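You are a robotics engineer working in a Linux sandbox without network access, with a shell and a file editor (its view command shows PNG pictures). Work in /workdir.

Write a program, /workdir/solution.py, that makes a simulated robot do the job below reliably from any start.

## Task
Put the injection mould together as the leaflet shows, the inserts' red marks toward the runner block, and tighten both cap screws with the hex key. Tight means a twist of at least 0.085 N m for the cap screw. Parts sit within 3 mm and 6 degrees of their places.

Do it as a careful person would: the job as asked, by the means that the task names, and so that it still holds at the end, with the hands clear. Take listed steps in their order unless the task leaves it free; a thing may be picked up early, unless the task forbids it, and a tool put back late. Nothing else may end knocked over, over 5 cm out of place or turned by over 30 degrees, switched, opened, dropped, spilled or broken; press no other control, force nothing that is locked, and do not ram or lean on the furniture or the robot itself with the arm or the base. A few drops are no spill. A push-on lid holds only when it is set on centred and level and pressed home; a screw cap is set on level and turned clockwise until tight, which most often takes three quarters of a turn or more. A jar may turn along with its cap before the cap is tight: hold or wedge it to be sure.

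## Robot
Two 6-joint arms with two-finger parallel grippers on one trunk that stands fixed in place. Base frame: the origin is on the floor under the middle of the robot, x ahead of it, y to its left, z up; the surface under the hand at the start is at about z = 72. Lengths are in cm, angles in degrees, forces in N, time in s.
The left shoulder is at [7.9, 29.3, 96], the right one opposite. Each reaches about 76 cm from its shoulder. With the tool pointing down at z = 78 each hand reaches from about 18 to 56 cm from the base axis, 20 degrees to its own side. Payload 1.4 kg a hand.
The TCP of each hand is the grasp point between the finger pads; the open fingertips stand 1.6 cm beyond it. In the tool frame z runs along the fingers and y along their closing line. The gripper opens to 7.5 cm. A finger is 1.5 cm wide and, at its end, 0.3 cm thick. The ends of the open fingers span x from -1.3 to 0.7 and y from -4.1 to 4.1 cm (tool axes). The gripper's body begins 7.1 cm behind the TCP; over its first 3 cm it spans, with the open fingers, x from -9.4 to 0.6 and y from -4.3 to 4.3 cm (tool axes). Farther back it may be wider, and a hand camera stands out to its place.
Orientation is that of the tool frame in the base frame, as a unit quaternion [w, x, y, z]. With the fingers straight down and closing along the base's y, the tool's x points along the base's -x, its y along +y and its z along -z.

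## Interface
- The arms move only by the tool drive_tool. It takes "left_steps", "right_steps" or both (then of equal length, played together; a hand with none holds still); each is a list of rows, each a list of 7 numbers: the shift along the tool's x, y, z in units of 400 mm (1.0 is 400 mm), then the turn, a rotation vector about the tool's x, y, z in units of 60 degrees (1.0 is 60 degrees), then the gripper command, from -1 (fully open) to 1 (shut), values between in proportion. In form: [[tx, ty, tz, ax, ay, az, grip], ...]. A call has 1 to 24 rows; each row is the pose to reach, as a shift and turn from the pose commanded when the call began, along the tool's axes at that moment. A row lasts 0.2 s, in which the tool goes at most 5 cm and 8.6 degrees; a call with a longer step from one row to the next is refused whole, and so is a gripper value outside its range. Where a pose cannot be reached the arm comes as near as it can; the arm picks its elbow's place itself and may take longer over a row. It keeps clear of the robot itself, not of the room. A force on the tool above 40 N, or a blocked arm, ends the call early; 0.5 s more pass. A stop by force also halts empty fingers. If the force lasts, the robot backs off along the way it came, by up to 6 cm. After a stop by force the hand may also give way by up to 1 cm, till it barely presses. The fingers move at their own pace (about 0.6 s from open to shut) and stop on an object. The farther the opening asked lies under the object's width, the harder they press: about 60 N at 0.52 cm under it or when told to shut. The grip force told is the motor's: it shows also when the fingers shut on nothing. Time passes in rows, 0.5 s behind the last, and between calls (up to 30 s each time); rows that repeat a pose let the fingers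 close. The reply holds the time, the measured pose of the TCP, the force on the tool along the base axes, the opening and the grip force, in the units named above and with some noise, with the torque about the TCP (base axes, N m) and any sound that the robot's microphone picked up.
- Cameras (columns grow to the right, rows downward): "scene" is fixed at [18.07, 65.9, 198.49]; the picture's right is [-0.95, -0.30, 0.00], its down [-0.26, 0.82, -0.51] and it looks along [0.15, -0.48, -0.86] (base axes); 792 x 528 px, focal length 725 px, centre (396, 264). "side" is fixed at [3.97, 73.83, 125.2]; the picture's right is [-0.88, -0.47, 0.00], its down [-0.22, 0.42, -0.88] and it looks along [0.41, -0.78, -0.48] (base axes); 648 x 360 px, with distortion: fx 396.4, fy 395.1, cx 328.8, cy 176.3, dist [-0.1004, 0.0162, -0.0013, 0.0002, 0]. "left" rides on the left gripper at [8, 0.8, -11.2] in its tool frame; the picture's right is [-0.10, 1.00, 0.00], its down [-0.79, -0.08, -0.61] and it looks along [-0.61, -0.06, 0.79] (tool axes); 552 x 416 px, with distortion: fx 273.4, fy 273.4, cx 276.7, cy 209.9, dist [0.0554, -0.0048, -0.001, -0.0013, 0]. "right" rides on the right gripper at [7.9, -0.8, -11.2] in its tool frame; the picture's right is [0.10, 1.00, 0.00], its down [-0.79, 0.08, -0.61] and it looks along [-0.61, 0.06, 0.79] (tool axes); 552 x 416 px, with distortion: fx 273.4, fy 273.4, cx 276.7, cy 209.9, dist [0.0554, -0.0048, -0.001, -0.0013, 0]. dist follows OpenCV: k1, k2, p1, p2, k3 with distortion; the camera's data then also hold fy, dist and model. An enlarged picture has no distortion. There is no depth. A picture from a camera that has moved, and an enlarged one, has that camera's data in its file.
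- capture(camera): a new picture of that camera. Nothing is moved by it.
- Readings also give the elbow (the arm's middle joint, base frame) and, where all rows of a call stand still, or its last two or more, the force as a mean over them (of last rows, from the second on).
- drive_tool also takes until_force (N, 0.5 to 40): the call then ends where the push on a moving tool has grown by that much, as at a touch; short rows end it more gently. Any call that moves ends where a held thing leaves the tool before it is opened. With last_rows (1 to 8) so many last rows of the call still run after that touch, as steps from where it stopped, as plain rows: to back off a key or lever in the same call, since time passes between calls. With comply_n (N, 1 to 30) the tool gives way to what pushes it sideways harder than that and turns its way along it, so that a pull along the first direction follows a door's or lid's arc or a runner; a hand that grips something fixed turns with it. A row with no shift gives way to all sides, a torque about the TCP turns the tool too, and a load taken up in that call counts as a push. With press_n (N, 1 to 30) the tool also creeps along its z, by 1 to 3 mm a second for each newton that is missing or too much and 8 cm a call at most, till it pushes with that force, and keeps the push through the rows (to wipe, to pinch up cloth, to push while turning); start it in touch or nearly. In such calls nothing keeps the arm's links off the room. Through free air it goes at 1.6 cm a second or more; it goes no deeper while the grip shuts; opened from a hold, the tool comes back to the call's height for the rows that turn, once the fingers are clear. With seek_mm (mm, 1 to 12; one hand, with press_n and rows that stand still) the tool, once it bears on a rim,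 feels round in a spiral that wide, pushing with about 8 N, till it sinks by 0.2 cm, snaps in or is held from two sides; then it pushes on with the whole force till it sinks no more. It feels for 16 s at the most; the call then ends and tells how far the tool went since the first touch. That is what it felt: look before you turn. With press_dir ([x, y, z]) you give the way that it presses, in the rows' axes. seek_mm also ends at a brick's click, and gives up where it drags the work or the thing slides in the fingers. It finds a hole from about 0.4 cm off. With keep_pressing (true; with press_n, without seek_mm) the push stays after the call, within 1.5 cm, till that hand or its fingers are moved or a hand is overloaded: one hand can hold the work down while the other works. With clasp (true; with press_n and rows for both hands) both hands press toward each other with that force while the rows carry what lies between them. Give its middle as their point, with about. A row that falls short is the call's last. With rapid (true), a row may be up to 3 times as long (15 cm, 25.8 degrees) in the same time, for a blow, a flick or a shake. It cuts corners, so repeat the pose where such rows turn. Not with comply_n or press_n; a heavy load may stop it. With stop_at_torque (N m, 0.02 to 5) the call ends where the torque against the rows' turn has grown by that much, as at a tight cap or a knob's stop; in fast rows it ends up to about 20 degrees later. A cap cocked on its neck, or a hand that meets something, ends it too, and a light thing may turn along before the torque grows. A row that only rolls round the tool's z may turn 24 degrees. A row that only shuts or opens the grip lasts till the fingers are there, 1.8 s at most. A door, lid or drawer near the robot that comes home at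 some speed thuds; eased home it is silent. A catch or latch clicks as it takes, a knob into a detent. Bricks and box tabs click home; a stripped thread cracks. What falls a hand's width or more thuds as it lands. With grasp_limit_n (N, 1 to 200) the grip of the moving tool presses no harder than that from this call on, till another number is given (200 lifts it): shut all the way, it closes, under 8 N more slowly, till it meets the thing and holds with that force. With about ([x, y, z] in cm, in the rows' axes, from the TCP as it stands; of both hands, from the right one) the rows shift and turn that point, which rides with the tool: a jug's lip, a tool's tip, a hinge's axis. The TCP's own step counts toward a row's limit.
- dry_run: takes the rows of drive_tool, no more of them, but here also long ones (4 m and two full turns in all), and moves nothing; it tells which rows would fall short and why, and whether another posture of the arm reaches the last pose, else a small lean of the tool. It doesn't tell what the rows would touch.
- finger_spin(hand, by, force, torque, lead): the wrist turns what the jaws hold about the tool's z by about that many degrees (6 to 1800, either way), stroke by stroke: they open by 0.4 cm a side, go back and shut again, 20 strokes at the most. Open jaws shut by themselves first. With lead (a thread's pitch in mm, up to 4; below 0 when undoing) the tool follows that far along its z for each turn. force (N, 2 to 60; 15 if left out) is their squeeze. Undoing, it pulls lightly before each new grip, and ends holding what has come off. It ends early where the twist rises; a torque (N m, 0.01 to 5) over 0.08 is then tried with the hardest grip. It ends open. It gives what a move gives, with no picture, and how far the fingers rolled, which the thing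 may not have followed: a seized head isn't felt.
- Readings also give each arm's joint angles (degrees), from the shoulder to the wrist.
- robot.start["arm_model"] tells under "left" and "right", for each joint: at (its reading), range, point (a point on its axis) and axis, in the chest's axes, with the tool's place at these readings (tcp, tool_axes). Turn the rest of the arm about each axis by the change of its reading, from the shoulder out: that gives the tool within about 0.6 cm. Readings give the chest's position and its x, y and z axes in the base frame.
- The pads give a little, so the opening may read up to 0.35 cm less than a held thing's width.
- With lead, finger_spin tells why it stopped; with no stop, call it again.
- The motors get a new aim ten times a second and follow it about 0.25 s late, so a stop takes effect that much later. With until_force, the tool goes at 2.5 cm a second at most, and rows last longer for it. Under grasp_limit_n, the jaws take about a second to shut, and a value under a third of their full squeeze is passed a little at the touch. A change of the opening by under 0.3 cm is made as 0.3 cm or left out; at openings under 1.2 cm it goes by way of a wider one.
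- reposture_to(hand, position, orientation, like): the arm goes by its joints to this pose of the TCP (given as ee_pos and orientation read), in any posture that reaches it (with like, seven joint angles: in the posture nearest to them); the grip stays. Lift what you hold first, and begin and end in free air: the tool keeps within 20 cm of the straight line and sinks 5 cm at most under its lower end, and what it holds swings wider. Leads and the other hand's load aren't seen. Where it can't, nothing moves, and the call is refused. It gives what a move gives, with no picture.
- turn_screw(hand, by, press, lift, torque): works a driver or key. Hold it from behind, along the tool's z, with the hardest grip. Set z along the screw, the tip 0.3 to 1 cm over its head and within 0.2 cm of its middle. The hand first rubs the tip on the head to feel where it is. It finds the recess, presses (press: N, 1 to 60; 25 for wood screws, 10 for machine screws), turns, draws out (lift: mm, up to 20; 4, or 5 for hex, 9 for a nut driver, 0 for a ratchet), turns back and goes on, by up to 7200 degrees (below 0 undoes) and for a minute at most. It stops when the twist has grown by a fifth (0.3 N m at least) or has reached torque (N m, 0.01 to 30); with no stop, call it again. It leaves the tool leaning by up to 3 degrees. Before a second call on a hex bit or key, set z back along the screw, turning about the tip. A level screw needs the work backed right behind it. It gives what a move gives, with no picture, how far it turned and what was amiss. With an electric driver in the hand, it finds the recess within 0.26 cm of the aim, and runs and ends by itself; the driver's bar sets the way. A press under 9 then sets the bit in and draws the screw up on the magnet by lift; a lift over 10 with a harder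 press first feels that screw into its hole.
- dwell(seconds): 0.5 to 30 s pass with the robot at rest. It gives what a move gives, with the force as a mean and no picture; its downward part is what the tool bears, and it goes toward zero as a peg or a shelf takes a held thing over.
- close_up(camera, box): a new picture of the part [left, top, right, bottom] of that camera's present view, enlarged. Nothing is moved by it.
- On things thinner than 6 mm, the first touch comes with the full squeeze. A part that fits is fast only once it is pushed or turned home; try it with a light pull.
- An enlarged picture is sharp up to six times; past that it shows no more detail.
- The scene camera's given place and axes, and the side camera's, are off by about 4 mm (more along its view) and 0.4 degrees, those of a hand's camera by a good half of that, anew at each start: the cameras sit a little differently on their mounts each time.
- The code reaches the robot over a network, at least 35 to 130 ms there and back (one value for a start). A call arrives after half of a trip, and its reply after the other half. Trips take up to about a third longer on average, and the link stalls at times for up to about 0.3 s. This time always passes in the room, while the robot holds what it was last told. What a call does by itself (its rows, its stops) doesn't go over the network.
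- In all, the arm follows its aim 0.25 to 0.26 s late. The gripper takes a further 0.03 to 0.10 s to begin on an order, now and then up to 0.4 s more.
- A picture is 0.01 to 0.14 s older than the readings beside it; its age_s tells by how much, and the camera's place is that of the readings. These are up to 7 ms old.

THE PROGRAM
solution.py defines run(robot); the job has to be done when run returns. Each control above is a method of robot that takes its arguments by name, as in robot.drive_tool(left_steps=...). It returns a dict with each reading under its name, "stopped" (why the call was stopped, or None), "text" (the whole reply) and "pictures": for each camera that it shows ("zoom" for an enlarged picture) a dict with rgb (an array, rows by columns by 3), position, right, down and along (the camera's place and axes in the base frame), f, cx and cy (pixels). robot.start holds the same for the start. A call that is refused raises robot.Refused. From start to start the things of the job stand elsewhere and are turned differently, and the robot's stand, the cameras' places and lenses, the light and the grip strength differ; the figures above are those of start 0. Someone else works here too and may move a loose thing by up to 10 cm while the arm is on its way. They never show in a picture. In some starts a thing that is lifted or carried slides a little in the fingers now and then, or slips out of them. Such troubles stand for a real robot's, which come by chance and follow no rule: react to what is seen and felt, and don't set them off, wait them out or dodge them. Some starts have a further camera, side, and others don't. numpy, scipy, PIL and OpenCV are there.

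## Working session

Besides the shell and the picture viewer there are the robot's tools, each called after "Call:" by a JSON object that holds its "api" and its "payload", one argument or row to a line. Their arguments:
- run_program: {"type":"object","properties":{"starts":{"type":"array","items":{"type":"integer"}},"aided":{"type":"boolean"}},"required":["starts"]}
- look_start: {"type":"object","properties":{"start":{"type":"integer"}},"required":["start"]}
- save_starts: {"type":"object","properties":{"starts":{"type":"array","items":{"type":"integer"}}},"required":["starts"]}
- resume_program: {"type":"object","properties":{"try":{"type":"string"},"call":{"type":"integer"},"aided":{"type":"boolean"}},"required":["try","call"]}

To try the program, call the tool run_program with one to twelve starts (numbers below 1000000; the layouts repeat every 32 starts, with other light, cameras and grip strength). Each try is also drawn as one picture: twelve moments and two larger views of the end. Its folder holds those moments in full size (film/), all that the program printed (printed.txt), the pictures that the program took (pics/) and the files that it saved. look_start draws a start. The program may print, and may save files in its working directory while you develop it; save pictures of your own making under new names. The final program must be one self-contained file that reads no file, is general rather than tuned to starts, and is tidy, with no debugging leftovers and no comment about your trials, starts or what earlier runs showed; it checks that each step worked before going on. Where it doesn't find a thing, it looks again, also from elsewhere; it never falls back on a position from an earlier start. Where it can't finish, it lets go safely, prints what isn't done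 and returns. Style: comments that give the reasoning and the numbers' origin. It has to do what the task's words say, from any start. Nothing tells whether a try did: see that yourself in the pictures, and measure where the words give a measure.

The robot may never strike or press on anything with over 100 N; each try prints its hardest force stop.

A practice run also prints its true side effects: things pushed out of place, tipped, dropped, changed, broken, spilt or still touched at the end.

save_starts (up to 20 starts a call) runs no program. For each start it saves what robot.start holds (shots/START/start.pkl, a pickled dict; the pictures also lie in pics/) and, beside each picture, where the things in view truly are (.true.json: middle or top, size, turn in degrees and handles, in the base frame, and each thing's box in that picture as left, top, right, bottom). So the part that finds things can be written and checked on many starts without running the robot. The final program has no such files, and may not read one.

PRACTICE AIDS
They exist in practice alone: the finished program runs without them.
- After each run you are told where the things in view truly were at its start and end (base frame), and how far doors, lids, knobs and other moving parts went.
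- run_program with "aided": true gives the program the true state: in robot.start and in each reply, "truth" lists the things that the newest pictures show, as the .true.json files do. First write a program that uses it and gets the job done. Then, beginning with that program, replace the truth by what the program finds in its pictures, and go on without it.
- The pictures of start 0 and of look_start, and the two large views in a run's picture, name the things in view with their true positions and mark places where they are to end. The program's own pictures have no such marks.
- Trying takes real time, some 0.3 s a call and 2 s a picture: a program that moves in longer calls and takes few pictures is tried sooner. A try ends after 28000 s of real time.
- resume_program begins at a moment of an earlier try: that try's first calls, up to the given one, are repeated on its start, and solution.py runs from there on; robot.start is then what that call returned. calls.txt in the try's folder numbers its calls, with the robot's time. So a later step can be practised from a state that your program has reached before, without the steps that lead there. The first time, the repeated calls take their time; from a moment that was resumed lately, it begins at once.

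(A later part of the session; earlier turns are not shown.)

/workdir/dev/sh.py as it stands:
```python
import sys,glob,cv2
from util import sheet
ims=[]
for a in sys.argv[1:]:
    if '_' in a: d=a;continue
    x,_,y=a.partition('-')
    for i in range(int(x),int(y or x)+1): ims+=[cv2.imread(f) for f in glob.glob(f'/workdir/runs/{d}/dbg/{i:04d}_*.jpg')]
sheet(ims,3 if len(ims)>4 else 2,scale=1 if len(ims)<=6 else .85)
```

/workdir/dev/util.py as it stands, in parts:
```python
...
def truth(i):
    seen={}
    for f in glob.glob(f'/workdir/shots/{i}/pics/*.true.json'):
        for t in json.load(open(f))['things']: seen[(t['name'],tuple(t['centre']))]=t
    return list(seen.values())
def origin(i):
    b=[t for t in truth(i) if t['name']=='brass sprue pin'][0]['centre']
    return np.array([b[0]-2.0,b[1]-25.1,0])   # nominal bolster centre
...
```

```bash
cd /workdir; awk '/=== STEP 19/,/CHECKPOINT 20/' runs/040_start15/log.txt | grep -v certainty | cut -c1-200 | head -150
```

```text
=== STEP 19 tightening a cap screw t 2064.2 call 1496 cpu 127
    follow 18 [-15.61   4.03  -4.68  -0.82   0.22 -69.26] err [ 0.22  0.19  0.4  -0.67 -0.01 -0.45] tip [-0.01  0.18 -0.31]
  look #1352 right t=2071.2 ok=True 459/518 [-0.11  0.1   0.07 -0.19 -0.2  -0.24]
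  track #1353 cap screw True 0.92/48 [-0.03 -0.06 -0.04  0.03 -0.05  0.  ]
FLATS [ 0.02 -6.99  2.31] 20.938951965986934 [([44.5, -26.5, 76.9], 81.0)]
> take hex key
    follow 20 [-47.25  20.03 -17.03  10.24  32.37 -39.73] err [ 0.07  0.49 -0.39  0.03 -0.88  0.63] tip [-0.15 -0.1  -0.41]
  look #1354 right t=2079.7 ok=True 274/280 [-0.18 -0.09 -0.08 -0.06 -0.2   0.12]
  track #1355 hex key True 0.96/138 [ 0.01 -0.01  0.    0.12  0.01  0.  ]
    follow 4 [ 0.15  2.32  0.27 -2.52  1.1  -0.59] err [-0.05  0.26  0.22 -0.27  0.01 -0.01] tip [-0.1   0.05 -0.27]
  track #1356 hex key True 0.95/168 [-0.06  0.    0.14 -0.04 -0.2  -0.  ]
    jerk [-0.44 -0.51 -0.  ] -> [-0.05  0.08 -0.11 -0.29 -0.58 -0.  ]
  track #1357 hex key True 0.97/166 [ 0.   -0.02  0.05  0.04 -0.02  0.02]
    follow 2 [-0.14 -0.4  -0.43  0.88  0.52  0.01] err [ 0.02  0.33 -0.58  0.7   0.17 -0.01] tip [0.01 0.06 0.05]
  track #1358 hex key True 0.98/177 [-0.02  0.01  0.    0.08  0.01 -0.01]
    follow 3 [-0.07  1.37  0.7  -2.43 -0.17  0.08] err [ 0.17  0.42 -0.29 -0.06 -0.13 -0.08] tip [ 0.06  0.08 -0.24]
  track #1359 hex key True 0.93/163 [ 0.04  0.03 -0.05  0.03  0.12 -0.04]
    follow 1 [-0.12 -0.54  0.1   0.4   0.05  0.15] err [ 0.06  0.54 -0.1   0.1   0.03  0.26] tip [-0.12  0.16 -0.33]
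  track #1360 hex key True 0.94/164 [ 0.    0.01  0.01  0.03 -0.12 -0.01]
    follow 1 [-0.08 -0.47 -0.33  0.18  0.01 -0.37] err [ 0.2   0.46  0.04  0.23 -0.1   0.07] tip [-0.15  0.29 -0.32]
  track #1361 hex key True 0.91/163 [-0.    0.02 -0.05  0.    0.14 -0.03]
    jerk [-0.47 -0.   -0.  ] -> [ 0.04 -0.02 -0.01 -0.8   0.02 -0.  ]
  track #1362 hex key True 0.92/166 [ 0.01  0.03 -0.05 -0.01  0.02 -0.05]
    follow 5 [ 0.01 -4.34  0.15  4.18  0.   -0.02] err [ 0.06 -0.18 -0.05 -0.17 -0.01 -0.08] tip [ 0.13 -0.05  0.12]
  track #1363 hex key True 0.98/82 [ 0.   -0.02  0.02 -0.1  -0.17 -0.02]
> work_key cap screw
    follow 25 [ 34.37 -53.37  78.88 -87.52   2.42  66.9 ] err [-0.05  0.86  0.23 -0.48 -0.21 -0.7 ] tip [-0.17 -0.03 -0.56]
  look #1364 right t=2102.8 ok=True 464/484 [ 0.3  -0.05 -0.08  0.24  0.46  0.14]
> seat
  look  right t=2102.8 ok=True 414/429 [ 0.    0.   -0.03  0.03  0.01  0.01]
  track #1365 hex key True 1.00/56 [-0.01 -0.02  0.01 -0.15 -0.02  0.01]
> line_up
    follow 2 [ 0.16  1.78 -0.48 -2.29  0.63  0.43] err [-0.22  0.27  0.41 -0.5   0.14  0.38] tip [-0.15 -0.11 -0.25]
  look  right t=2104.6 ok=True 410/427 [-0.02  0.02 -0.   -0.01 -0.03 -0.15]
  track #1366 hex key True 1.00/56 [-0.01 -0.03  0.02 -0.2  -0.05  0.  ]
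    jerk [-0.31  0.32 -0.17] -> [-0.07  0.   -0.01 -0.    0.41 -0.1 ]
  look  right t=2105.9 ok=True 398/422 [-0.02  0.05  0.01 -0.04 -0.02 -0.  ]
  track #1367 hex key True 1.00/56 [-0.01 -0.03  0.02 -0.22 -0.06  0.  ]
    jerk [-0.35 -0.09 -0.  ] -> [ 0.   -0.01 -0.   -0.6   0.   -0.  ]
  look  right t=2107.2 ok=True 388/399 [-0.   -0.01  0.01 -0.01  0.   -0.  ]
  track #1368 hex key True 1.00/55 [-0.   -0.03  0.02 -0.23 -0.04  0.  ]
    jerk [ 0.33 -0.12 -0.  ] -> [-0.01  0.01  0.    0.   -0.01  0.  ]
  look  right t=2108.5 ok=True 388/398 [-0.01  0.01  0.   -0.01 -0.   -0.  ]
  track #1369 hex key True 1.00/56 [-0.   -0.03  0.02 -0.23 -0.05  0.  ]
    jerk [ 0.33 -0.12 -0.  ] -> [ 0.08  0.   -0.    0.4  -0.11  0.  ]
  look  right t=2109.7 ok=True 395/414 [ 0.02 -0.02 -0.03  0.01 -0.03  0.03]
  track #1370 hex key True 0.98/56 [-0.01 -0.02  0.01 -0.16 -0.04  0.  ]
< line_up [ 0.2  -7.01  6.48] [ 0.09 -0.32] 111.3 [0.8, -0.3, -0.2] t 2109.7
> try_rim
< try_rim [ 0.02 -7.02  5.54] [0.29 0.07] 111.4 [-2.9, -1.1, 8.7] t 2117.0
  look  right t=2117.0 ok=True 411/471 [-0.1  -0.02  0.05 -0.05 -0.06 -0.16]
  track #1371 hex key True 1.00/44 [-0.01 -0.01  0.   -0.04  0.    0.  ]
< seat [ 0.11 -6.99  5.58] [0.15 0.06] 111.5 [-2.9, -1.1, 8.7] t 2117.0
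  track #1372 hex key True 1.00/94 [-0.01  0.01 -0.    0.21 -0.14 -0.03]
KEY 111.5 [ 0.09 -6.99  5.58] open 0.48 w 0.010 [ 0.95 -0.61 -0.12] [([44.5, -26.5, 76.9], 81.0)]
    follow 1 [ 1.62  0.53  2.73 -6.06 -5.11 -5.07] err [-0.56 -0.51  0.26 -0.94  1.83  0.26] tip [0.12 0.08 0.58]
  track #1373 hex key True 1.00/96 [ 0.   -0.03  0.   -0.22 -0.26 -0.03]
KEY 107.5 [ 0.37 -6.81  5.6 ] open 0.44 w -0.016 [ 0.57 -1.76 -0.28] [([44.5, -26.5, 76.9], 71.0)]
    follow 1 [ 2.38 -0.15  1.73 -2.6  -7.27 -4.93] err [-0.3  -0.77  0.07 -0.3   1.27  0.33] tip [0.15 0.11 0.62]
  track #1374 hex key True 1.00/95 [ 0.   -0.03  0.   -0.22 -0.24 -0.02]
KEY 102.4 [ 0.38 -6.83  5.62] open 0.44 w -0.017 [-0.09 -1.21 -0.35] [([44.5, -26.5, 76.9], 69.0)]
    follow 3 [-1.81  0.69 -2.04  3.63  5.51  4.61] err [-0.09  0.01  0.13 -0.33 -0.01 -0.11] tip [ 0.01 -0.05  0.01]
    follow 2 [-0.   -3.29 -1.07  4.36  0.    0.  ] err [ 0.08  0.02  0.55 -1.07 -0.02 -0.1 ] tip [-0.05  0.06 -0.03]
< work_key [ 0.44 -6.74  8.47] [ 1.05 -2.13] 107.5 [-1.2, -0.1, -0.9] t 2126.1
> lay_down
    follow 25 [-35.43  55.49 -81.4   92.65   0.29 -62.16] err [ 0.14 -0.23  0.02 -0.33  0.13  0.56] tip [0.15 0.   0.12]
  look #1375 right t=2134.5 ok=True 261/264 [-0.11  0.08  0.08 -0.13 -0.33  0.02]
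  track #1376 hex key True 1.00/84 [-0.02  0.02 -0.03  0.24 -0.03 -0.01]
    follow 6 [-0.17  3.75  0.44 -3.72 -0.33 -0.63] err [ 0.03 -0.21 -0.22  0.31  0.1  -0.07] tip [ 0.1  -0.03  0.26]
  look #1377 right t=2137.0 ok=True 277/281 [0.03 0.01 0.04 0.02 0.03 0.01]
    follow 5 [ 0.01 -4.25 -0.03  4.26  0.   -0.01] err [-0.13  0.42 -0.46  0.36 -0.01  0.02] tip [-0.06 -0.08 -0.12]
  look #1378 right t=2142.8 ok=True 284/289 [0.05 0.02 0.05 0.08 0.08 0.06]
  track #1379 hex key True 0.96/134 [-0.01  0.01  0.08  0.14  0.25  0.01]
    follow 19 [ 43.6  -22.56  21.14 -11.79 -33.09   8.37] err [-0.09  0.17  0.61 -0.46  0.8  -0.07] tip [-0.2   0.16 -0.32]
  look #1380 right t=2148.1 ok=True 498/547 [ 0.09 -0.02 -0.02 -0.2   0.14  0.32]
  track #1381 cap screw True 0.96/46 [-0.04 -0.03 -0.04  0.01 -0.05  0.  ]
FLATS [ 0.02 -6.99  2.31] 8.386374498711236 [([44.5, -26.5, 76.9], 69.0)]
> take hex key
    follow 19 [-43.24  22.48 -21.52  11.61  31.44  -7.79] err [ 0.11  0.43 -0.49 -0.02 -1.05  0.29] tip [-0.08 -0.15 -0.37]
  look #1382 right t=2154.2 ok=True 271/278 [-0.16 -0.01 -0.02  0.13 -0.2  -0.24]
  track #1383 hex key True 0.97/132 [ 0.   -0.    0.    0.16  0.   -0.03]
    follow 4 [-0.1   2.18  0.8  -2.68  1.39 -0.47] err [ 0.06  0.13  0.01 -0.31 -0.07 -0.13] tip [ 0.06 -0.01 -0.14]
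  track #1384 hex key True 0.92/173 [ 0.   -0.02  0.01  0.11 -0.09  0.01]
    follow 2 [-0.09  1.41  0.04 -1.38  0.07  0.07] err [ 0.07  0.08 -0.05 -0.43  0.03 -0.07] tip [ 0.14 -0.04 -0.09]
  track #1385 hex key True 0.92/165 [ 0.03  0.02  0.01  0.02 -0.05 -0.02]
    follow 1 [-0.09 -0.46  0.56  0.25 -0.11  0.02] err [-0.    0.38 -0.37  0.23 -0.09 -0.02] tip [-0.03 -0.   -0.15]
  track #1386 hex key True 0.92/163 [-0.05 -0.    0.04  0.02 -0.06  0.01]
    follow 5 [ 0.01 -4.34  0.16  4.17  0.   -0.01] err [-0.07  0.2  -0.15  0.26  0.02  0.01] tip [-0.07 -0.   -0.06]
  track #1387 hex key True 0.97/80 [-0.02  0.05 -0.04  0.43 -0.   -0.02]
> work_key cap screw
    follow 29 [ 28.09 -27.52  31.91  -7.46  24.73 142.78] err [-0.18  0.56  0.42 -0.24 -0.24  0.71] tip [-0.2  -0.12 -0.55]
  look #1388 right t=2173.5 ok=True 325/339 [ 0.3  -0.21 -0.18  0.38  0.59 -0.3 ]
> seat
  look  right t=2173.5 ok=True 235/249 [-0.    0.01 -0.   -0.01 -0.01 -0.06]
  track #1389 hex key True 0.94/54 [-0.03  0.03 -0.04  0.28  0.13  0.01]
> line_up
    jerk [-0.72  1.53  0.33] -> [-0.03 -0.01 -0.01 -0.41  0.49  0.7 ]
  look  right t=2175.0 ok=True 257/280 [-0.02  0.04  0.03 -0.02 -0.03  0.01]
  track #1390 hex key True 0.94/53 [-0.03  0.04 -0.05  0.36  0.19  0.01]
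    jerk [-0.22  1.    0.  ] -> [-0.05 -0.04  0.08 -0.45  0.57  0.01]
  look  right t=2176.2 ok=True 249/270 [-0.    0.01  0.02 -0.06  0.04  0.01]
  track #1391 hex key True 0.89/53 [-0.03  0.02 -0.03  0.18  0.11  0.01]
    follow 1 [ 0.47  1.05 -0.75  0.27 -0.49 -1.63] err [-0.07  0.17  0.39  0.11  0.    0.32] tip [-0.26  0.01 -0.23]
  look  right t=2177.7 ok=True 226/249 [ 0.02 -0.03 -0.06  0.15 -0.05  0.04]
  track #1392 hex key True 0.87/53 [-0.04  0.03 -0.04  0.21  0.18  0.02]
    jerk [-0.32  0.33  0.14] -> [-0.08 -0.06  0.08 -0.54  0.2   0.01]
  look  right t=2179.0 ok=True 228/250 [ 0.01  0.03  0.02 -0.09  0.07 -0.  ]
  track #1393 hex key True 0.91/53 [-0.03  0.02 -0.03  0.15  0.12  0.01]
    jerk [0.05 0.25 0.  ] -> [ 0.    0.01 -0.02  0.08  0.1   0.  ]
  look  right t=2180.3 ok=True 223/246 [-0.   -0.02  0.    0.02 -0.02 -0.02]
  track #1394 hex key True 0.91/54 [-0.03  0.   -0.02  0.04  0.07  0.01]
< line_up [ 0.22 -7.05  6.43] [ 0.45 -0.17] 158.3 [0.9, -1.3, -1.0] t 2180.3
> try_rim
< try_rim [-0.   -6.94  5.57] [1.09 0.76] 158.1 [1.7, -2.4, 8.1] t 2187.6
  look  right t=2187.6 ok=True 250/272 [-0.08 -0.04 -0.02  0.03 -0.05 -0.09]
  track #1395 hex key True 0.82/44 [-0.02 -0.02  0.   -0.12  0.12  0.02]
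< seat [ 0.05 -6.9   5.67] [1.27 0.55] 158.2 [1.7, -2.4, 8.1] t 2187.6
  track #1396 hex key True 0.82/96 [-0.01  0.02 -0.    0.27 -0.09 -0.02]
KEY 158.1 [ 0.03 -6.93  5.66] open 0.48 w 0.013 [-1.01 -1.11 -0.12] [([44.5, -26.5, 76.9], 68.0)]
    follow 1 [ -0.14  -3.38   7.24 -11.84   0.69  -9.32] err [-0.44 -0.42 -0.17  0.92  1.21  0.93] tip [ 0.05 -0.04  0.59]
  track #1397 hex key True 0.90/96 [-0.01  0.02 -0.    0.26 -0.11 -0.03]
KEY 153.1 [ 0.16 -6.87  5.68] open 0.48 w 0.013 [-0.88 -1.05 -0.95] [([44.5, -26.5, 76.9], 65.0)]
    follow 1 [  0.44  -3.45   6.91 -12.22  -1.22 -10.72] err [-0.3  -0.54 -0.19  0.83  0.82  0.91] tip [ 0.06 -0.04  0.56]
  track #1398 hex key True 0.97/94 [-0.01  0.02 -0.    0.24 -0.09 -0.02]
KEY 148.4 [ 0.18 -6.91  5.64] open 0.48 w 0.013 [-0.86 -0.65 -0.93] [([44.5, -26.5, 76.9], 61.0)]
    follow 1 [  0.46  -2.97   6.64 -12.23  -1.58 -10.79] err [-0.22 -0.62 -0.24  0.92  0.66  0.99] tip [ 0.06 -0.03  0.56]
  track #1399 hex key True 0.90/94 [-0.01  0.01 -0.    0.15 -0.13 -0.02]
KEY 143.6 [ 0.18 -6.92  5.64] open 0.48 w 0.013 [-1.   -0.49 -1.01] [([44.5, -26.5, 76.9], 56.0)]
    follow 1 [  0.55  -2.41   6.22 -11.95  -2.2  -10.56] err [-0.33 -0.51 -0.4   1.18  0.92  1.25] tip [ 0.06 -0.05  0.55]
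  track #1400 hex key True 1.00/94 [-0.01  0.01 -0.    0.14 -0.12 -0.02]
KEY 138.8 [ 0.18 -6.94  5.63] open 0.48 w 0.012 [-1.31 -0.76 -1.27] [([44.5, -26.5, 76.9], 52.0)]
    follow 1 [  0.84  -2.02   5.8  -11.45  -3.21 -10.18] err [-0.34 -0.59 -0.25  0.72  0.9   0.79] tip [ 0.08 -0.07  0.54]
  track #1401 hex key True 1.00/94 [-0.01  0.01 -0.    0.13 -0.12 -0.02]
KEY 133.6 [ 0.21 -6.95  5.62] open 0.48 w 0.012 [-0.91 -0.75 -0.81] [([44.5, -26.5, 76.9], 46.0)]
    follow 1 [ 1.05 -1.46  5.03 -9.97 -3.88 -8.92] err [-0.37 -0.55 -0.43  0.97  0.98  0.92] tip [ 0.1  -0.08  0.53]
  track #1402 hex key True 1.00/94 [-0.01  0.01 -0.    0.12 -0.13 -0.02]
KEY 128.8 [ 0.23 -6.97  5.61] open 0.48 w 0.012 [-1.21 -0.85 -0.94] [([44.5, -26.5, 76.9], 42.0)]
    follow 1 [ 1.29 -1.09  4.61 -9.1  -4.58 -8.22] err [-0.48 -0.67 -0.1   0.5   1.17  1.12] tip [ 0.06 -0.1   0.53]
  track #1403 hex key True 1.00/94 [-0.01  0.01 -0.    0.15 -0.13 -0.02]
KEY 124.0 [ 0.22 -7.01  5.61] open 0.48 w 0.012 [-0.77 -1.05 -1.14] [([44.5, -26.5, 76.9], 37.0)]
    follow 1 [ 1.62 -0.65  3.73 -7.49 -5.32 -7.62] err [-0.59 -0.65  0.09  0.    1.33  0.82] tip [ 0.05 -0.12  0.52]
  track #1404 hex key True 1.00/94 [-0.01  0.01 -0.    0.2  -0.12 -0.03]
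KEY 118.9 [ 0.22 -7.02  5.6 ] open 0.48 w 0.011 [-0.31 -1.23 -0.84] [([44.5, -26.5, 76.9], 32.0)]
    follow 1 [ 1.94 -0.41  3.03 -5.93 -5.97 -6.64] err [-0.64 -0.63 -0.02  0.23  1.49  1.03] tip [ 0.05 -0.12  0.5 ]
  track #1405 hex key True 1.00/92 [-0.01  0.02 -0.    0.24 -0.1  -0.02]
KEY 114.1 [ 0.2  -7.03  5.58] open 0.48 w 0.012 [-0.57 -1.4  -1.05] [([44.5, -26.5, 76.9], 27.0)]
    follow 1 [ 2.21 -0.23  2.67 -5.16 -6.55 -6.27] err [-0.74 -0.65  0.29 -0.35  1.72  1.18] tip [ 0.01 -0.12  0.5 ]
  track #1406 hex key True 1.00/93 [-0.01  0.02 -0.    0.23 -0.09 -0.02]
KEY 109.4 [ 0.2  -7.04  5.59] open 0.48 w 0.013 [-0.01 -1.65 -1.2 ] [([44.5, -26.5, 76.9], 22.0)]
    follow 1 [ 2.52 -0.04  1.91 -3.66 -7.15 -5.95] err [-0.82 -0.07  0.33 -1.62  1.96  0.75] tip [ 0.19 -0.1   0.46]
```

```bash
cd /workdir; awk '/=== STEP 17/,0' runs/040_start26/log.txt | grep -v certainty | cut -c1-200 | head -170
```

```text
=== STEP 17 fitting a sprue bush t 2249.0 call 1457 cpu 123
PLAN sprue bush [ -7.46 -30.53   2.49] [('right', 0, 0, (4.4, 4.4), array([0., 0., 4.]), '')]
> take sprue bush
    follow 31 [ -66.94  -18.33   36.36  -17.16    0.66 -152.88] err [ 0.02  0.45 -0.11  0.1   0.22 -0.22] tip [-0.03  0.11 -0.17]
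  look #1309 right t=2261.7 ok=True 276/283 [ 0.08 -0.04  0.    0.3  -0.24 -0.2 ]
  track #1310 sprue bush True 0.81/332 [ 0.02 -0.03 -0.03 -0.21  0.03  0.08]
    follow 4 [-0.28  2.48  1.1  -3.91  0.03  0.36] err [-0.07  0.12  0.1  -0.09 -0.01  0.03] tip [-0.07 -0.01 -0.09]
  track #1311 sprue bush True 0.84/337 [-0.07 -0.03 -0.02 -0.33  0.08  0.02]
    follow 3 [ 0.17  2.16  0.75 -2.92 -0.04 -0.12] err [-0.1   0.11  0.    0.1   0.02  0.02] tip [-0.08 -0.01 -0.05]
  track #1312 sprue bush True 0.91/341 [-0.01  0.03  0.02 -0.39  0.06  0.16]
    jerk [-0.21  0.28  0.  ] -> [-0.2   0.03 -0.07  0.01  0.3   0.  ]
  track #1313 sprue bush True 0.91/341 [ 0.07 -0.04  0.02 -0.33  0.1   0.05]
    follow 5 [-0.01 -4.95 -2.1   7.05 -0.    0.01] err [-0.03  0.26  0.1  -0.56  0.03 -0.01] tip [ 0.09 -0.05 -0.19]
  track #1314 sprue bush True 0.96/275 [-0.04  0.02  0.01  0.32  0.04  0.01]
    follow 23 [ 54.52  23.51 -48.4   24.82  -0.83  50.62] err [-0.06 -0.27  0.2   0.05  0.21 -0.52] tip [-0.09  0.02  0.12]
  look #1315 right t=2279.1 ok=True 453/608 [ 0.12 -0.1   0.11  0.04 -0.09  0.21]
> seat
  look  right t=2279.1 ok=True 381/460 [ 0.    0.   -0.01  0.14 -0.33  0.34]
  track #1316 sprue bush True 0.88/198 [-0.05  0.01  0.    0.04  0.21  0.01]
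> line_up
    follow 3 [ 0.08  2.38 -1.03 -1.08  0.24  1.05] err [-0.11  0.07  0.07 -0.25  0.15  0.05] tip [ 0.07 -0.01 -0.1 ]
  look  right t=2281.3 ok=True 383/446 [-0.1   0.01  0.01  0.24 -0.29  0.16]
  track #1317 sprue bush True 0.89/198 [-0.05  0.01  0.    0.13  0.25  0.01]
    jerk [0.38 0.08 0.  ] -> [ 0.02  0.03 -0.01  0.27  0.01 -0.  ]
  look  right t=2282.5 ok=True 380/443 [-0.01 -0.02 -0.02  0.03 -0.08  0.02]
  track #1318 sprue bush True 0.85/199 [-0.06  0.01  0.01  0.04  0.31  0.01]
    jerk [0.1  0.09 0.  ] -> [-0.1  -0.   -0.11 -0.01  0.1  -0.  ]
  look  right t=2283.8 ok=True 385/442 [ 0.07  0.04  0.04  0.08  0.07 -0.1 ]
  track #1319 sprue bush True 0.86/198 [-0.05  0.01  0.    0.13  0.24  0.01]
    jerk [0.11 0.09 0.  ] -> [-0.01 -0.02  0.09  0.   -0.    0.  ]
  look  right t=2285.1 ok=True 385/442 [-0.04  0.03 -0.02 -0.05 -0.02  0.01]
  track #1320 sprue bush True 0.85/199 [-0.06  0.01  0.01  0.03  0.31  0.01]
< line_up [0.23 0.12 5.93] [ 0.01 -0.11] 29.8 [-0.7, -0.1, -1.7] t 2285.1
> try_rim
< try_rim [-0.18 -0.14  4.  ] [-0.79  1.18] 29.8 [1.4, 0.8, 2.1] t 2292.4
  look  right t=2292.4 ok=True 346/422 [-0.04 -0.07 -0.14 -0.26  0.27  0.08]
  track #1321 sprue bush True 0.85/200 [-0.04  0.01 -0.    0.07  0.07  0.01]
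> press_down
< press_down [-0.06 -0.09  4.06] [0.11 0.09] 29.8 [3.3, 2.6, -1.2] t 2295.5
  look  right t=2295.5 ok=True 346/421 [ 0.05 -0.03  0.17 -0.08  0.09  0.02]
  track #1322 sprue bush True 0.84/166 [-0.03  0.01 -0.    0.02 -0.25  0.01]
< seat [-0.08 -0.14  3.89] [ 0.24 -0.09] 29.7 [3.3, 2.6, -1.2] t 2295.5
    follow 5 [-0.03 -2.44 -3.7   6.14 -0.    0.03] err [ 0.    0.43 -0.34  0.02 -0.01 -0.02] tip [ 0.06  0.03 -0.18]
  look #1323 right t=2299.5 ok=True 458/601 [ 0.05  0.07 -0.02 -0.03  0.26 -0.52]
  look  right t=2299.5 ok=True 205/270 [ 0.   -0.01 -0.03  0.01 -0.    0.21]
  track #1324 sprue bush True 0.83/328 [-0.07 -0.06 -0.25  0.12 -0.4  -0.  ]
PRINT the sprue bush isn't in its place
> recover sprue bush
    follow 5 [-0.03 -1.5  -5.32  6.81 -0.    0.03] err [ 0.03  0.66 -0.54  0.17 -0.1   0.07] tip [ 0.07  0.02 -0.26]
> seen_in_mould sprue bush
    follow 9 [ -0.22 -19.09  17.9   -8.2    8.2   44.6 ] err [-0.17 -0.11  0.16 -0.24  0.2  -0.1 ] tip [ 0.05 -0.03  0.01]
  look #1325 right t=2305.9 ok=True 413/433 [-0.01 -0.02 -0.08 -0.31  0.34 -0.15]
  look  right t=2305.9 ok=True 452/636 [ 0.06  0.11 -0.03  0.41 -0.15  0.34]
  track #1326 sprue bush True 0.92/288 [-0.1   0.02 -0.3  -0.08 -0.41  0.01]
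  track #1327 sprue bush True 0.91/289 [-0.11  0.   -0.87 -0.08 -0.42 -0.  ]
  track #1328 sprue bush True 0.92/291 [-0.12 -0.   -1.44 -0.04 -0.43  0.  ]
  track #1329 sprue bush False 0.14/369 [0. 0. 0. 0. 0. 0.]
PLAN sprue bush [-0.1  -0.04  5.09] [('right', 1, 8, (4.4, 4.4), array([0., 0., 4.]), 'skew')]
> take sprue bush
    follow 13 [ -3.4   26.17 -22.15  10.95  -5.28 -70.14] err [-0.1   0.25 -0.38  0.47  0.08  0.43] tip [-0.04 -0.11  0.01]
  look #1330 right t=2316.1 ok=True 484/608 [-0.15 -0.23  0.18  0.22 -0.17  0.14]
  track #1331 sprue bush True 0.89/327 [ 0.02 -0.11  0.12 -0.8   0.39  0.17]
    follow 3 [ 0.45  1.73  0.8  -2.14 -0.35 -0.54] err [-0.26 -0.    0.03 -0.05  0.04  0.14] tip [ 0.09 -0.17 -0.01]
  track #1332 sprue bush True 0.85/331 [-0.09 -0.05  0.13 -0.72  0.46 -0.02]
    jerk [0.   0.55 0.  ] -> [-0.08 -0.04  0.09  0.01  0.71  0.1 ]
  track #1333 sprue bush True 0.83/330 [-0.07 -0.11  0.13 -0.68  0.5  -0.01]
    follow 3 [ 0.2   0.79  1.77 -2.55 -0.62 -0.11] err [-0.09 -0.18  0.32 -0.17 -0.08 -0.09] tip [ 0.   -0.09  0.01]
  track #1334 sprue bush True 0.89/332 [-0.09  0.05  0.15 -0.66  0.53 -0.01]
    jerk [-0.11  0.52  0.  ] -> [-0.13  0.03 -0.08 -0.09  0.69  0.  ]
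  track #1335 sprue bush True 0.88/332 [-0.01 -0.08  0.16 -0.55  0.55 -0.01]
    follow 5 [-0.02 -2.01 -4.24  6.25 -0.    0.02] err [ 0.03 -0.18  0.73 -0.47  0.    0.07] tip [-0.1  -0.03 -0.16]
  track #1336 sprue bush True 0.88/277 [-0.06 -0.    0.03 -0.33  0.4  -0.01]
    follow 14 [ 11.61  -7.52  13.24  -7.97 -10.11  78.04] err [-0.06  0.18  0.35 -0.42 -0.01 -0.24] tip [-0.03 -0.07 -0.28]
  look #1337 right t=2331.5 ok=True 306/393 [-0.08 -0.   -0.06 -0.56  0.12 -0.75]
> seat
  look  right t=2331.5 ok=True 184/303 [-0.03  0.    0.02  0.06 -0.01 -0.02]
  track #1338 sprue bush True 0.89/206 [-0.05  0.    0.01 -0.3   0.32 -0.01]
> line_up
    follow 2 [ 0.02  0.79  1.12 -2.47 -0.27 -0.45] err [-0.1   0.09  0.34 -0.01 -0.12 -0.05] tip [-0.11 -0.21 -0.17]
  look  right t=2333.7 ok=True 263/310 [ 0.02  0.24 -0.08  1.    0.24  0.62]
  track #1339 sprue bush True 0.81/206 [-0.05  0.    0.01 -0.27  0.33 -0.  ]
    jerk [-0.76  0.    0.25] -> [-0.08 -0.02  0.05 -0.94  0.01  0.4 ]
  look  right t=2335.0 ok=True 284/318 [-0.06  0.02 -0.02  0.17  0.12 -0.04]
  track #1340 sprue bush True 0.84/206 [-0.05  0.01  0.01 -0.23  0.42  0.  ]
    jerk [0.17 0.06 0.  ] -> [-0.    0.01 -0.01  0.09 -0.    0.  ]
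  look  right t=2336.3 ok=True 290/318 [-0.03 -0.02  0.01  0.11  0.05 -0.03]
  track #1341 sprue bush True 0.84/206 [-0.05  0.01  0.01 -0.23  0.42  0.  ]
    jerk [0.16 0.   0.  ] -> [ 0.06 -0.02  0.01  0.42 -0.02 -0.  ]
  look  right t=2337.5 ok=True 283/307 [ 0.03  0.01  0.02  0.07  0.05 -0.04]
  track #1342 sprue bush True 0.82/208 [-0.05  0.    0.01 -0.31  0.39 -0.01]
    jerk [-0.29  0.    0.  ] -> [-0.04  0.03 -0.07 -0.29  0.03 -0.01]
  look  right t=2338.8 ok=True 291/315 [ 0.01  0.04  0.   -0.04  0.04 -0.02]
  track #1343 sprue bush True 0.83/206 [-0.05  0.    0.01 -0.24  0.4  -0.  ]
< line_up [0.14 0.1  5.84] [-0.48 -1.57] 89.9 [1.3, 0.9, -1.0] t 2338.8
> try_rim
< try_rim [-0.31 -0.17  3.91] [-1.27 -0.35] 89.9 [1.4, 1.4, 1.7] t 2346.2
  look  right t=2346.2 ok=True 309/352 [ 0.04 -0.15 -0.13  0.12 -0.11  0.22]
  track #1344 sprue bush True 0.92/177 [-0.03  0.    0.01 -0.27 -0.05 -0.  ]
< seat [-0.16 -0.16  4.04] [-0.71 -0.54] 89.7 [1.4, 1.4, 1.7] t 2346.2
    follow 5 [-0.03 -2.59 -3.46  6.04 -0.    0.03] err [ 0.01  0.09  0.48 -0.42 -0.    0.07] tip [-0.07 -0.05 -0.27]
  look #1345 right t=2350.1 ok=True 303/401 [-0.05 -0.06  0.15 -1.51 -0.34 -0.76]
  look  right t=2350.1 ok=True 96/167 [-0.09  0.11  0.09  0.19  0.12  0.22]
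  track #1346 sprue bush True 0.91/325 [-0.05  0.13 -0.23 -0.62 -0.03  0.  ]
PRINT the sprue bush isn't in its place
> recover sprue bush
    follow 5 [-0.03 -1.76 -4.9   6.65 -0.    0.03] err [-0.    0.05  0.46 -0.38 -0.01 -0.02] tip [-0.05 -0.04 -0.23]
> seen_in_mould sprue bush
    follow 7 [ -8.28 -17.03  13.15  -7.66  16.95   7.93] err [-0.17  0.14 -0.04 -0.13  0.17  0.06] tip [ 0.09 -0.03 -0.08]
  look #1347 right t=2355.9 ok=True 376/395 [ 0.31 -0.05 -0.13 -0.3   0.16  0.02]
  look  right t=2355.9 ok=True 351/530 [ 0.02  0.09 -0.04  0.41 -0.   -0.14]
  track #1348 sprue bush True 0.97/291 [-0.04  0.09 -0.24 -0.36 -0.1   0.01]
  track #1349 sprue bush True 0.97/291 [-0.06  0.09 -0.81 -0.36 -0.13  0.  ]
  track #1350 sprue bush True 0.97/293 [-0.08  0.08 -1.38 -0.36 -0.15  0.01]
  track #1351 sprue bush False 0.14/370 [0. 0. 0. 0. 0. 0.]
CHECKPOINT 17 call 1541
=== STEP 18 fitting a locating ring t 2355.9 call 1541 cpu 134
> search
    follow 3 [ 2.68 -1.76  2.74 -1.42 -0.23 -2.73] err [-0.11 -0.05  0.27 -0.57  0.01  0.13] tip [ 0.15 -0.   -0.08]
  look #1352 right t=2358.2 ok=True 395/396 [-0.07 -0.05  0.01 -0.37 -0.04  0.12]
  track #1353 locating ring False 0.20/231 [0. 0. 0. 0. 0. 0.]
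    follow 4 [ -7.95  -0.21   7.34  -0.96 -10.65  -6.41] err [-0.27  0.23  0.39 -0.53  0.34  0.31] tip [ 0.04 -0.09 -0.34]
  look #1354 right t=2360.5 ok=True 340/382 [-0.07 -0.03  0.05  0.22 -0.21 -0.07]
    follow 8 [-21.15  -3.25  10.9   -7.33  -0.4  -23.95] err [-0.12  0.27  0.08 -0.1  -0.29  0.25] tip [-0.04 -0.17 -0.18]
  look #1355 right t=2363.8 ok=True 472/514 [-0.15 -0.02 -0.07 -0.09  0.08 -0.19]
    follow 11 [-25.5  -32.61  18.7   11.41  -0.   -27.4 ] err [ 0.09 -0.31 -0.1   0.11 -0.21  0.2 ] tip [-0.01 -0.04  0.15]
    follow 13 [-41.85  42.72 -35.86 -21.52   0.43  -1.02] err [-0.04 -0.57  0.28 -0.   -0.01 -0.88] tip [-0.05  0.05  0.31]
  look #1356 left t=2371.1 ok=True 365/386 [ 0.09 -0.21 -0.06 -0.09  0.48 -0.03]
    follow 6 [ 0.93  2.18  0.09 21.55 -0.71 15.04] err [ 0.05  0.06 -0.2  -0.13 -0.   -0.34] tip [0.15 0.02 0.02]
  look #1357 left t=2373.6 ok=True 465/484 [-0.13  0.07  0.02 -0.05 -0.35 -0.11]
    follow 7 [-17.41 -11.61  18.49  -6.37  -0.38 -12.42] err [ 0.12 -0.23 -0.06  0.16 -0.21  0.02] tip [0.01 0.   0.16]
  look #1358 left t=2376.3 ok=True 444/466 [-0.    0.14  0.2  -0.01 -0.42 -0.03]
    follow 17 [ 58.12 -31.73  17.48   5.91   1.01  -0.1 ] err [-0.12 -0.88  0.02  0.1   0.29 -0.4 ] tip [-0.07  0.04  0.33]
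    follow 7 [ 11.63  17.34   2.63 -17.5    0.42  -4.35] err [-0.1   0.19 -0.13  0.07  0.1  -0.06] tip [ 0.02 -0.01 -0.03]
  look #1359 right t=2383.5 ok=True 457/478 [ 0.07  0.05  0.03  0.18 -0.17  0.18]
    follow 11 [ 10.3   28.73 -40.72 -11.96   1.41   4.69] err [-0.14 -0.07 -0.41  0.05  0.07  0.12] tip [ 0.2  -0.12  0.27]
  look #1360 right t=2387.0 ok=True 140/140 [ 0.21 -0.05  0.09 -0.16  0.4   0.01]
    follow 11 [ 34.27   1.8   -5.3   27.3   -1.37 -18.9 ] err [-0.15 -0.06  0.52 -0.2   0.18  0.2 ] tip [-0.11 -0.15 -0.16]
  look #1361 right t=2390.5 ok=True 554/598 [-0.12 -0.13 -0.    0.07 -0.65  0.03]
    follow 4 [-3.26  0.57 -2.2  -9.7  -2.57  3.42] err [-0.13  0.2  -0.32  0.3   0.07 -0.02] tip [ 0.04 -0.07 -0.01]
  look #1362 right t=2392.7 ok=True 531/630 [ 0.14  0.06 -0.07  0.02  0.42 -0.07]
    follow 16 [-52.52 -48.39  46.03  11.52   1.89  14.7 ] err [ 0.1  -0.3  -0.22  0.19 -0.    0.  ] tip [0.04 0.02 0.19]
    follow 8 [-22.2   22.33  -2.74  -9.85  -0.66   9.54] err [ 0.03 -0.44  0.22 -0.15 -0.13  0.06] tip [ 0.01 -0.03  0.12]
  look #1363 left t=2399.9 ok=True 273/278 [ 0.14 -0.19 -0.23  0.12  0.31  0.18]
    follow 8 [ 22.29 -21.     2.5    9.9    0.5   -9.2 ] err [ 0.22 -0.4  -0.02 -0.01  0.21 -0.1 ] tip [-0.05  0.15  0.16]
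    follow 13 [ -5.58  43.11 -31.03 -33.54   0.44  -1.85] err [ 0.01 -0.42  0.03  0.15  0.17 -0.05] tip [0.03 0.05 0.3 ]
  look #1364 right t=2406.5 ok=True 76/92 [-0.19  0.1   0.02 -0.26  0.11  0.  ]
    follow 15 [50.8  -0.91 -2.97 15.99  1.67  9.02] err [-0.16  0.12  0.11 -0.16  0.31  0.19] tip [ 0.01 -0.04 -0.13]
  look #1365 right t=2410.7 ok=True 536/657 [ 0.12  0.05  0.13  0.19 -0.35 -0.08]
    follow 4 [ 5.8  -0.1   0.38 11.81 -2.14 -5.63] err [-0.18  0.18  0.29 -0.23  0.15  0.23] tip [-0.03 -0.12 -0.23]
  look #1366 right t=2412.9 ok=True 449/497 [-0.03 -0.12 -0.04  0.05 -0.22  0.19]
    follow 6 [ 14.33  -3.74   4.44 -12.77   0.95   0.63] err [-0.09  0.27 -0.13  0.05  0.17  0.07] tip [ 0.01 -0.01 -0.13]
  look #1367 right t=2415.4 ok=True 477/489 [ 0.13 -0.04 -0.04 -0.09  0.35  0.01]
    follow 5 [ -8.3   -0.55   3.66 -15.08   4.06   7.26] err [-0.19  0.03  0.17  0.01  0.1   0.05] tip [-0.02 -0.16 -0.11]
  look #1368 right t=2417.7 ok=True 383/443 [ 0.01  0.    0.01  0.06  0.15 -0.18]
    follow 9 [-24.26 -15.54  28.11  22.54  -7.13  -4.64] err [-0.06  0.02  0.03  0.22 -0.03  0.03] tip [-0.11 -0.05  0.02]
  look #1369 right t=2421.2 ok=True 303/321 [-0.54  0.02 -0.03  0.07 -0.95 -0.04]
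    follow 14 [-46.43  22.66 -35.02   8.03  -9.16  45.79] err [-0.08 -0.05 -0.13  0.31 -0.25 -0.08] tip [-0.12 -0.06  0.13]
  look #1370 right t=2425.6 ok=True 184/193 [ 0.09 -0.1   0.   -0.19  0.44  0.12]
  track #1371 locating ring True 0.93/136 [-0.02 -0.03 -0.03  0.2  -0.06 -0.29]
  track #1372 locating ring True 0.93/137 [-0.    0.   -0.   -0.05  0.05 -0.03]
  track #1373 locating ring False 0.34/134 [0. 0. 0. 0. 0. 0.]
  track #1374 locating ring True 0.94/139 [-0.06  0.07  0.06  0.1   0.08 -0.15]
  track #1375 locating ring True 0.94/139 [ 0.   -0.    0.    0.08 -0.06 -0.01]
  track #1376 locating ring False 0.29/143 [0. 0. 0. 0. 0. 0.]
> second_look cavity insert
    follow 18 [ 63.92 -12.92   6.54 -13.14  12.14 -48.07] err [-0.14  0.16  0.07 -0.38  0.25  0.18] tip [ 0.11  0.01 -0.13]
  look #1377 right t=2431.0 ok=True 507/617 [ 0.35  0.15  0.05  0.12  0.18 -0.18]
  track #1378 cavity insert False 0.00/0 [0. 0. 0. 0. 0. 0.]
  track #1379 cavity insert False 0.00/0 [0. 0. 0. 0. 0. 0.]
  track #1380 cavity insert False 0.00/0 [0. 0. 0. 0. 0. 0.]
```

```bash
cd /workdir; grep -n "PART\|=== STEP\|PRINT\|second_look" runs/040_start26/log.txt | cut -c1-160| head -60; awk '/=== STEP 0/,/CHECKPOINT 0/' runs/040_start26/log.txt | grep -c "look #"; grep "ring" runs/040_start26/log.txt | head -40 | cut -c1-150; ./p - <<'E'
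import sys; sys.path.insert(0,'/workdir/dev')
from lib import *
O=origin(26)+[0,0,72.8]
for t in truth(26):
    if 'centre' in t: print(t['name'],np.round(np.array(t['centre'])-O,1),t.get('yaw'),t.get('tilt'))
E
./p dev/sh.py 040_start26 1323 1324 1326 1346 1370 1371
```

```text
1:=== STEP 0 looking the table over t 0 call 0 cpu 0
1192:PART brass sprue pin [ 2.01 25.11  2.1 ] [0.01 0.01 0.  ] 1 0 0
1193:PART runner block [-9.02 47.57  0.4 ] [-0.02 -0.03  0.  ] 0 0 0
1194:PART cavity insert [-16.95  25.45   1.03] [-0.05 -0.05  0.03] 13 14 0
1195:PART cavity insert [-2.29 50.08  0.4 ] [ 0.01 -0.02  0.  ] 0 0 0
1196:PART core pin [-0.76 44.46 -0.4 ] [-0.06 -0.14 -0.  ] 90 90 0
1197:PART core pin [-17.4  37.9  -0.4] [-0.1  0.  -0. ] 90 90 0
1198:PART core pin [ 8.07 41.74  1.2 ] [ 0.07  0.04 -0.1 ] 0 0 0
1199:PART core pin [18.94 32.98  0.4 ] [ 0.04  0.08 -0.1 ] 0 0 0
1200:PART guide pillar [ 9.51 29.99  3.2 ] [ 0.01 -0.01  0.  ] 0 0 0
1201:PART guide pillar [ 9.51 34.5   3.2 ] [ 0.01 -0.    0.  ] 0 0 0
1202:PART guide pillar [ 9.51 39.    3.21] [0.01 0.   0.01] 0 0 0
1203:PART guide pillar [ 9.51 25.5   3.2 ] [0.01 0.   0.  ] 0 0 0
1204:PART mould plate [ 14.49 -34.96   0.71] [-0.01 -0.06  0.01] 0 0 0
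1205:PART cap screw [  5.33 -41.02   0.4 ] [17.53 -4.42  0.  ] 85 85 0
1206:PART cap screw [-12.18 -36.66   0.4 ] [ 0.02 -0.06  0.  ] 85 85 0
1207:PART sprue bush [ -7.46 -30.53   2.49] [ 0.04 -0.03 -0.11] 0 0 0
1209:=== STEP 1 fitting a brass sprue pin t 667.2 call 346 cpu 66
1280:=== STEP 2 fitting a runner block t 747.9 call 412 cpu 69
1370:=== STEP 3 fitting a cavity insert t 844.5 call 490 cpu 72
1441:=== STEP 4 fitting a cavity insert t 923.2 call 552 cpu 76
1511:=== STEP 5 fitting a core pin t 1008.7 call 616 cpu 79
1588:=== STEP 6 fitting a core pin t 1103.9 call 681 cpu 86
1638:=== STEP 7 fitting a core pin t 1157.2 call 721 cpu 90
1678:=== STEP 8 fitting a core pin t 1195.2 call 753 cpu 92
1760:=== STEP 9 fitting a guide pillar t 1290.2 call 826 cpu 97
1834:=== STEP 10 fitting a guide pillar t 1380.9 call 889 cpu 101
1905:=== STEP 11 fitting a guide pillar t 1437.6 call 938 cpu 104
1973:=== STEP 12 fitting a guide pillar t 1511.7 call 996 cpu 107
2030:=== STEP 13 fitting a mould plate t 1570.0 call 1038 cpu 109
2082:=== STEP 14 fitting a cap screw t 1625.2 call 1080 cpu 111
2122:=== STEP 15 fitting a cap screw t 1674.8 call 1112 cpu 112
2199:=== STEP 16 running the cap screws down t 1766.8 call 1184 cpu 115
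2407:=== STEP 17 fitting a sprue bush t 2249.0 call 1457 cpu 123
2453:PRINT the sprue bush isn't in its place
2510:PRINT the sprue bush isn't in its place
2522:=== STEP 18 fitting a locating ring t 2355.9 call 1541 cpu 134
2573:> second_look cavity insert
2616:> second_look core pin
2659:> second_look core pin
2702:> second_look core pin
2745:> second_look mould plate
2791:> second_look cap screw
2834:> second_look locating ring
2905:    log('=== STEP',k,step[0],'t',b.robot.time,'call',b.robot.n,'cpu',round(time.process_time()));step[1]()
98
  track #24 locating ring False 0.22/134 [0. 0. 0. 0. 0. 0.]
  track #44 locating ring False 0.17/234 [0. 0. 0. 0. 0. 0.]
  track #90 locating ring False 0.13/242 [0. 0. 0. 0. 0. 0.]
  track #134 locating ring False 0.18/236 [0. 0. 0. 0. 0. 0.]
  track #277 locating ring False 0.13/246 [0. 0. 0. 0. 0. 0.]
  track #843 locating ring False 0.14/245 [0. 0. 0. 0. 0. 0.]
  track #891 locating ring False 0.15/144 [0. 0. 0. 0. 0. 0.]
=== STEP 18 fitting a locating ring t 2355.9 call 1541 cpu 134
  track #1353 locating ring False 0.20/231 [0. 0. 0. 0. 0. 0.]
  track #1371 locating ring True 0.93/136 [-0.02 -0.03 -0.03  0.2  -0.06 -0.29]
  track #1372 locating ring True 0.93/137 [-0.    0.   -0.   -0.05  0.05 -0.03]
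    certainty locating ring 0.85 match 0.93 [-14.29 -19.48   0.56]
  track #1373 locating ring False 0.34/134 [0. 0. 0. 0. 0. 0.]
  track #1374 locating ring True 0.94/139 [-0.06  0.07  0.06  0.1   0.08 -0.15]
  track #1375 locating ring True 0.94/139 [ 0.   -0.    0.    0.08 -0.06 -0.01]
    certainty locating ring 0.85 match 0.94 [-14.29 -19.47   0.56]
  track #1376 locating ring False 0.29/143 [0. 0. 0. 0. 0. 0.]
> second_look locating ring
  track #1612 locating ring True 0.95/136 [ 0.01 -0.01  0.   -0.14 -0.16  0.  ]
    certainty locating ring 0.83 match 0.95 [-14.29 -19.41   0.51]
  track #1613 locating ring True 0.65/280 [-0.04  0.02  0.09 -0.28 -0.24  0.  ]
    certainty locating ring 0.00 match 0.65 [-14.34 -19.4    0.6 ]
  track #1614 locating ring False 0.24/129 [0. 0. 0. 0. 0. 0.]
  track #1615 locating ring False 0.30/257 [0. 0. 0. 0. 0. 0.]
  track #1616 locating ring True 0.89/136 [-0.    0.02 -0.02  0.03  0.04  0.  ]
    certainty locating ring 0.85 match 0.89 [-14.45 -20.46   1.35]
  track #1617 locating ring False 0.10/276 [0. 0. 0. 0. 0. 0.]
  track #1618 locating ring True 0.89/136 [-0.    0.02 -0.02  0.03  0.04  0.  ]
    certainty locating ring 0.85 match 0.89 [-14.45 -20.46   1.35]
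  track #1619 locating ring False 0.10/276 [0. 0. 0. 0. 0. 0.]
  track #1620 locating ring True 0.89/136 [-0.    0.02 -0.02  0.03  0.04  0.  ]
    certainty locating ring 0.85 match 0.89 [-14.45 -20.46   1.35]
  track #1621 locating ring False 0.10/276 [0. 0. 0. 0. 0. 0.]
  track #1622 locating ring True 0.89/136 [-0.    0.02 -0.02  0.03  0.04  0.  ]
    certainty locating ring 0.85 match 0.89 [-14.45 -20.46   1.35]
  track #1623 locating ring False 0.10/276 [0. 0. 0. 0. 0. 0.]
  track #1625 locating ring True 0.93/138 [ 0.01 -0.01  0.   -0.12 -0.17  0.  ]
    certainty locating ring 0.84 match 0.93 [-14.29 -19.41   0.51]
  track #1626 locating ring True 0.66/280 [-0.04  0.02  0.1  -0.3  -0.27  0.  ]
    certainty locating ring 0.00 match 0.66 [-14.35 -19.39   0.61]
guide pillar [ 9.5 39.   3.2] -90.0 0
guide pillar [ 9.5 34.5  3.2] -90.0 0
guide pillar [ 9.5 30.   3.2] -90.0 0
guide pillar [ 9.5 25.5  3.2] -90.0 0
brass sprue pin [ 2.  25.1  2.1] -90.0 0
runner block [-9.  47.6  0.4] 159.0 0
cavity insert [-16.9  25.5   1. ] -150.0 14
cavity insert [-2.3 50.1  0.4] 165.0 0
core pin [ 8.  41.7  1.3] -77.0 0
core pin [-0.7 44.6 -0.4] 173.0 90
core pin [-17.3  37.9  -0.4] -90.0 90
core pin [18.9 32.9  0.5] -53.0 0
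mould plate [ 14.5 -34.9   0.7] 101.0 0
sprue bush [ -7.5 -30.5   2.6] -90.0 0
locating ring [-14.3 -19.4   0.5] -67.0 0
cap screw [-12.2 -36.6   0.4] -86.0 85
```

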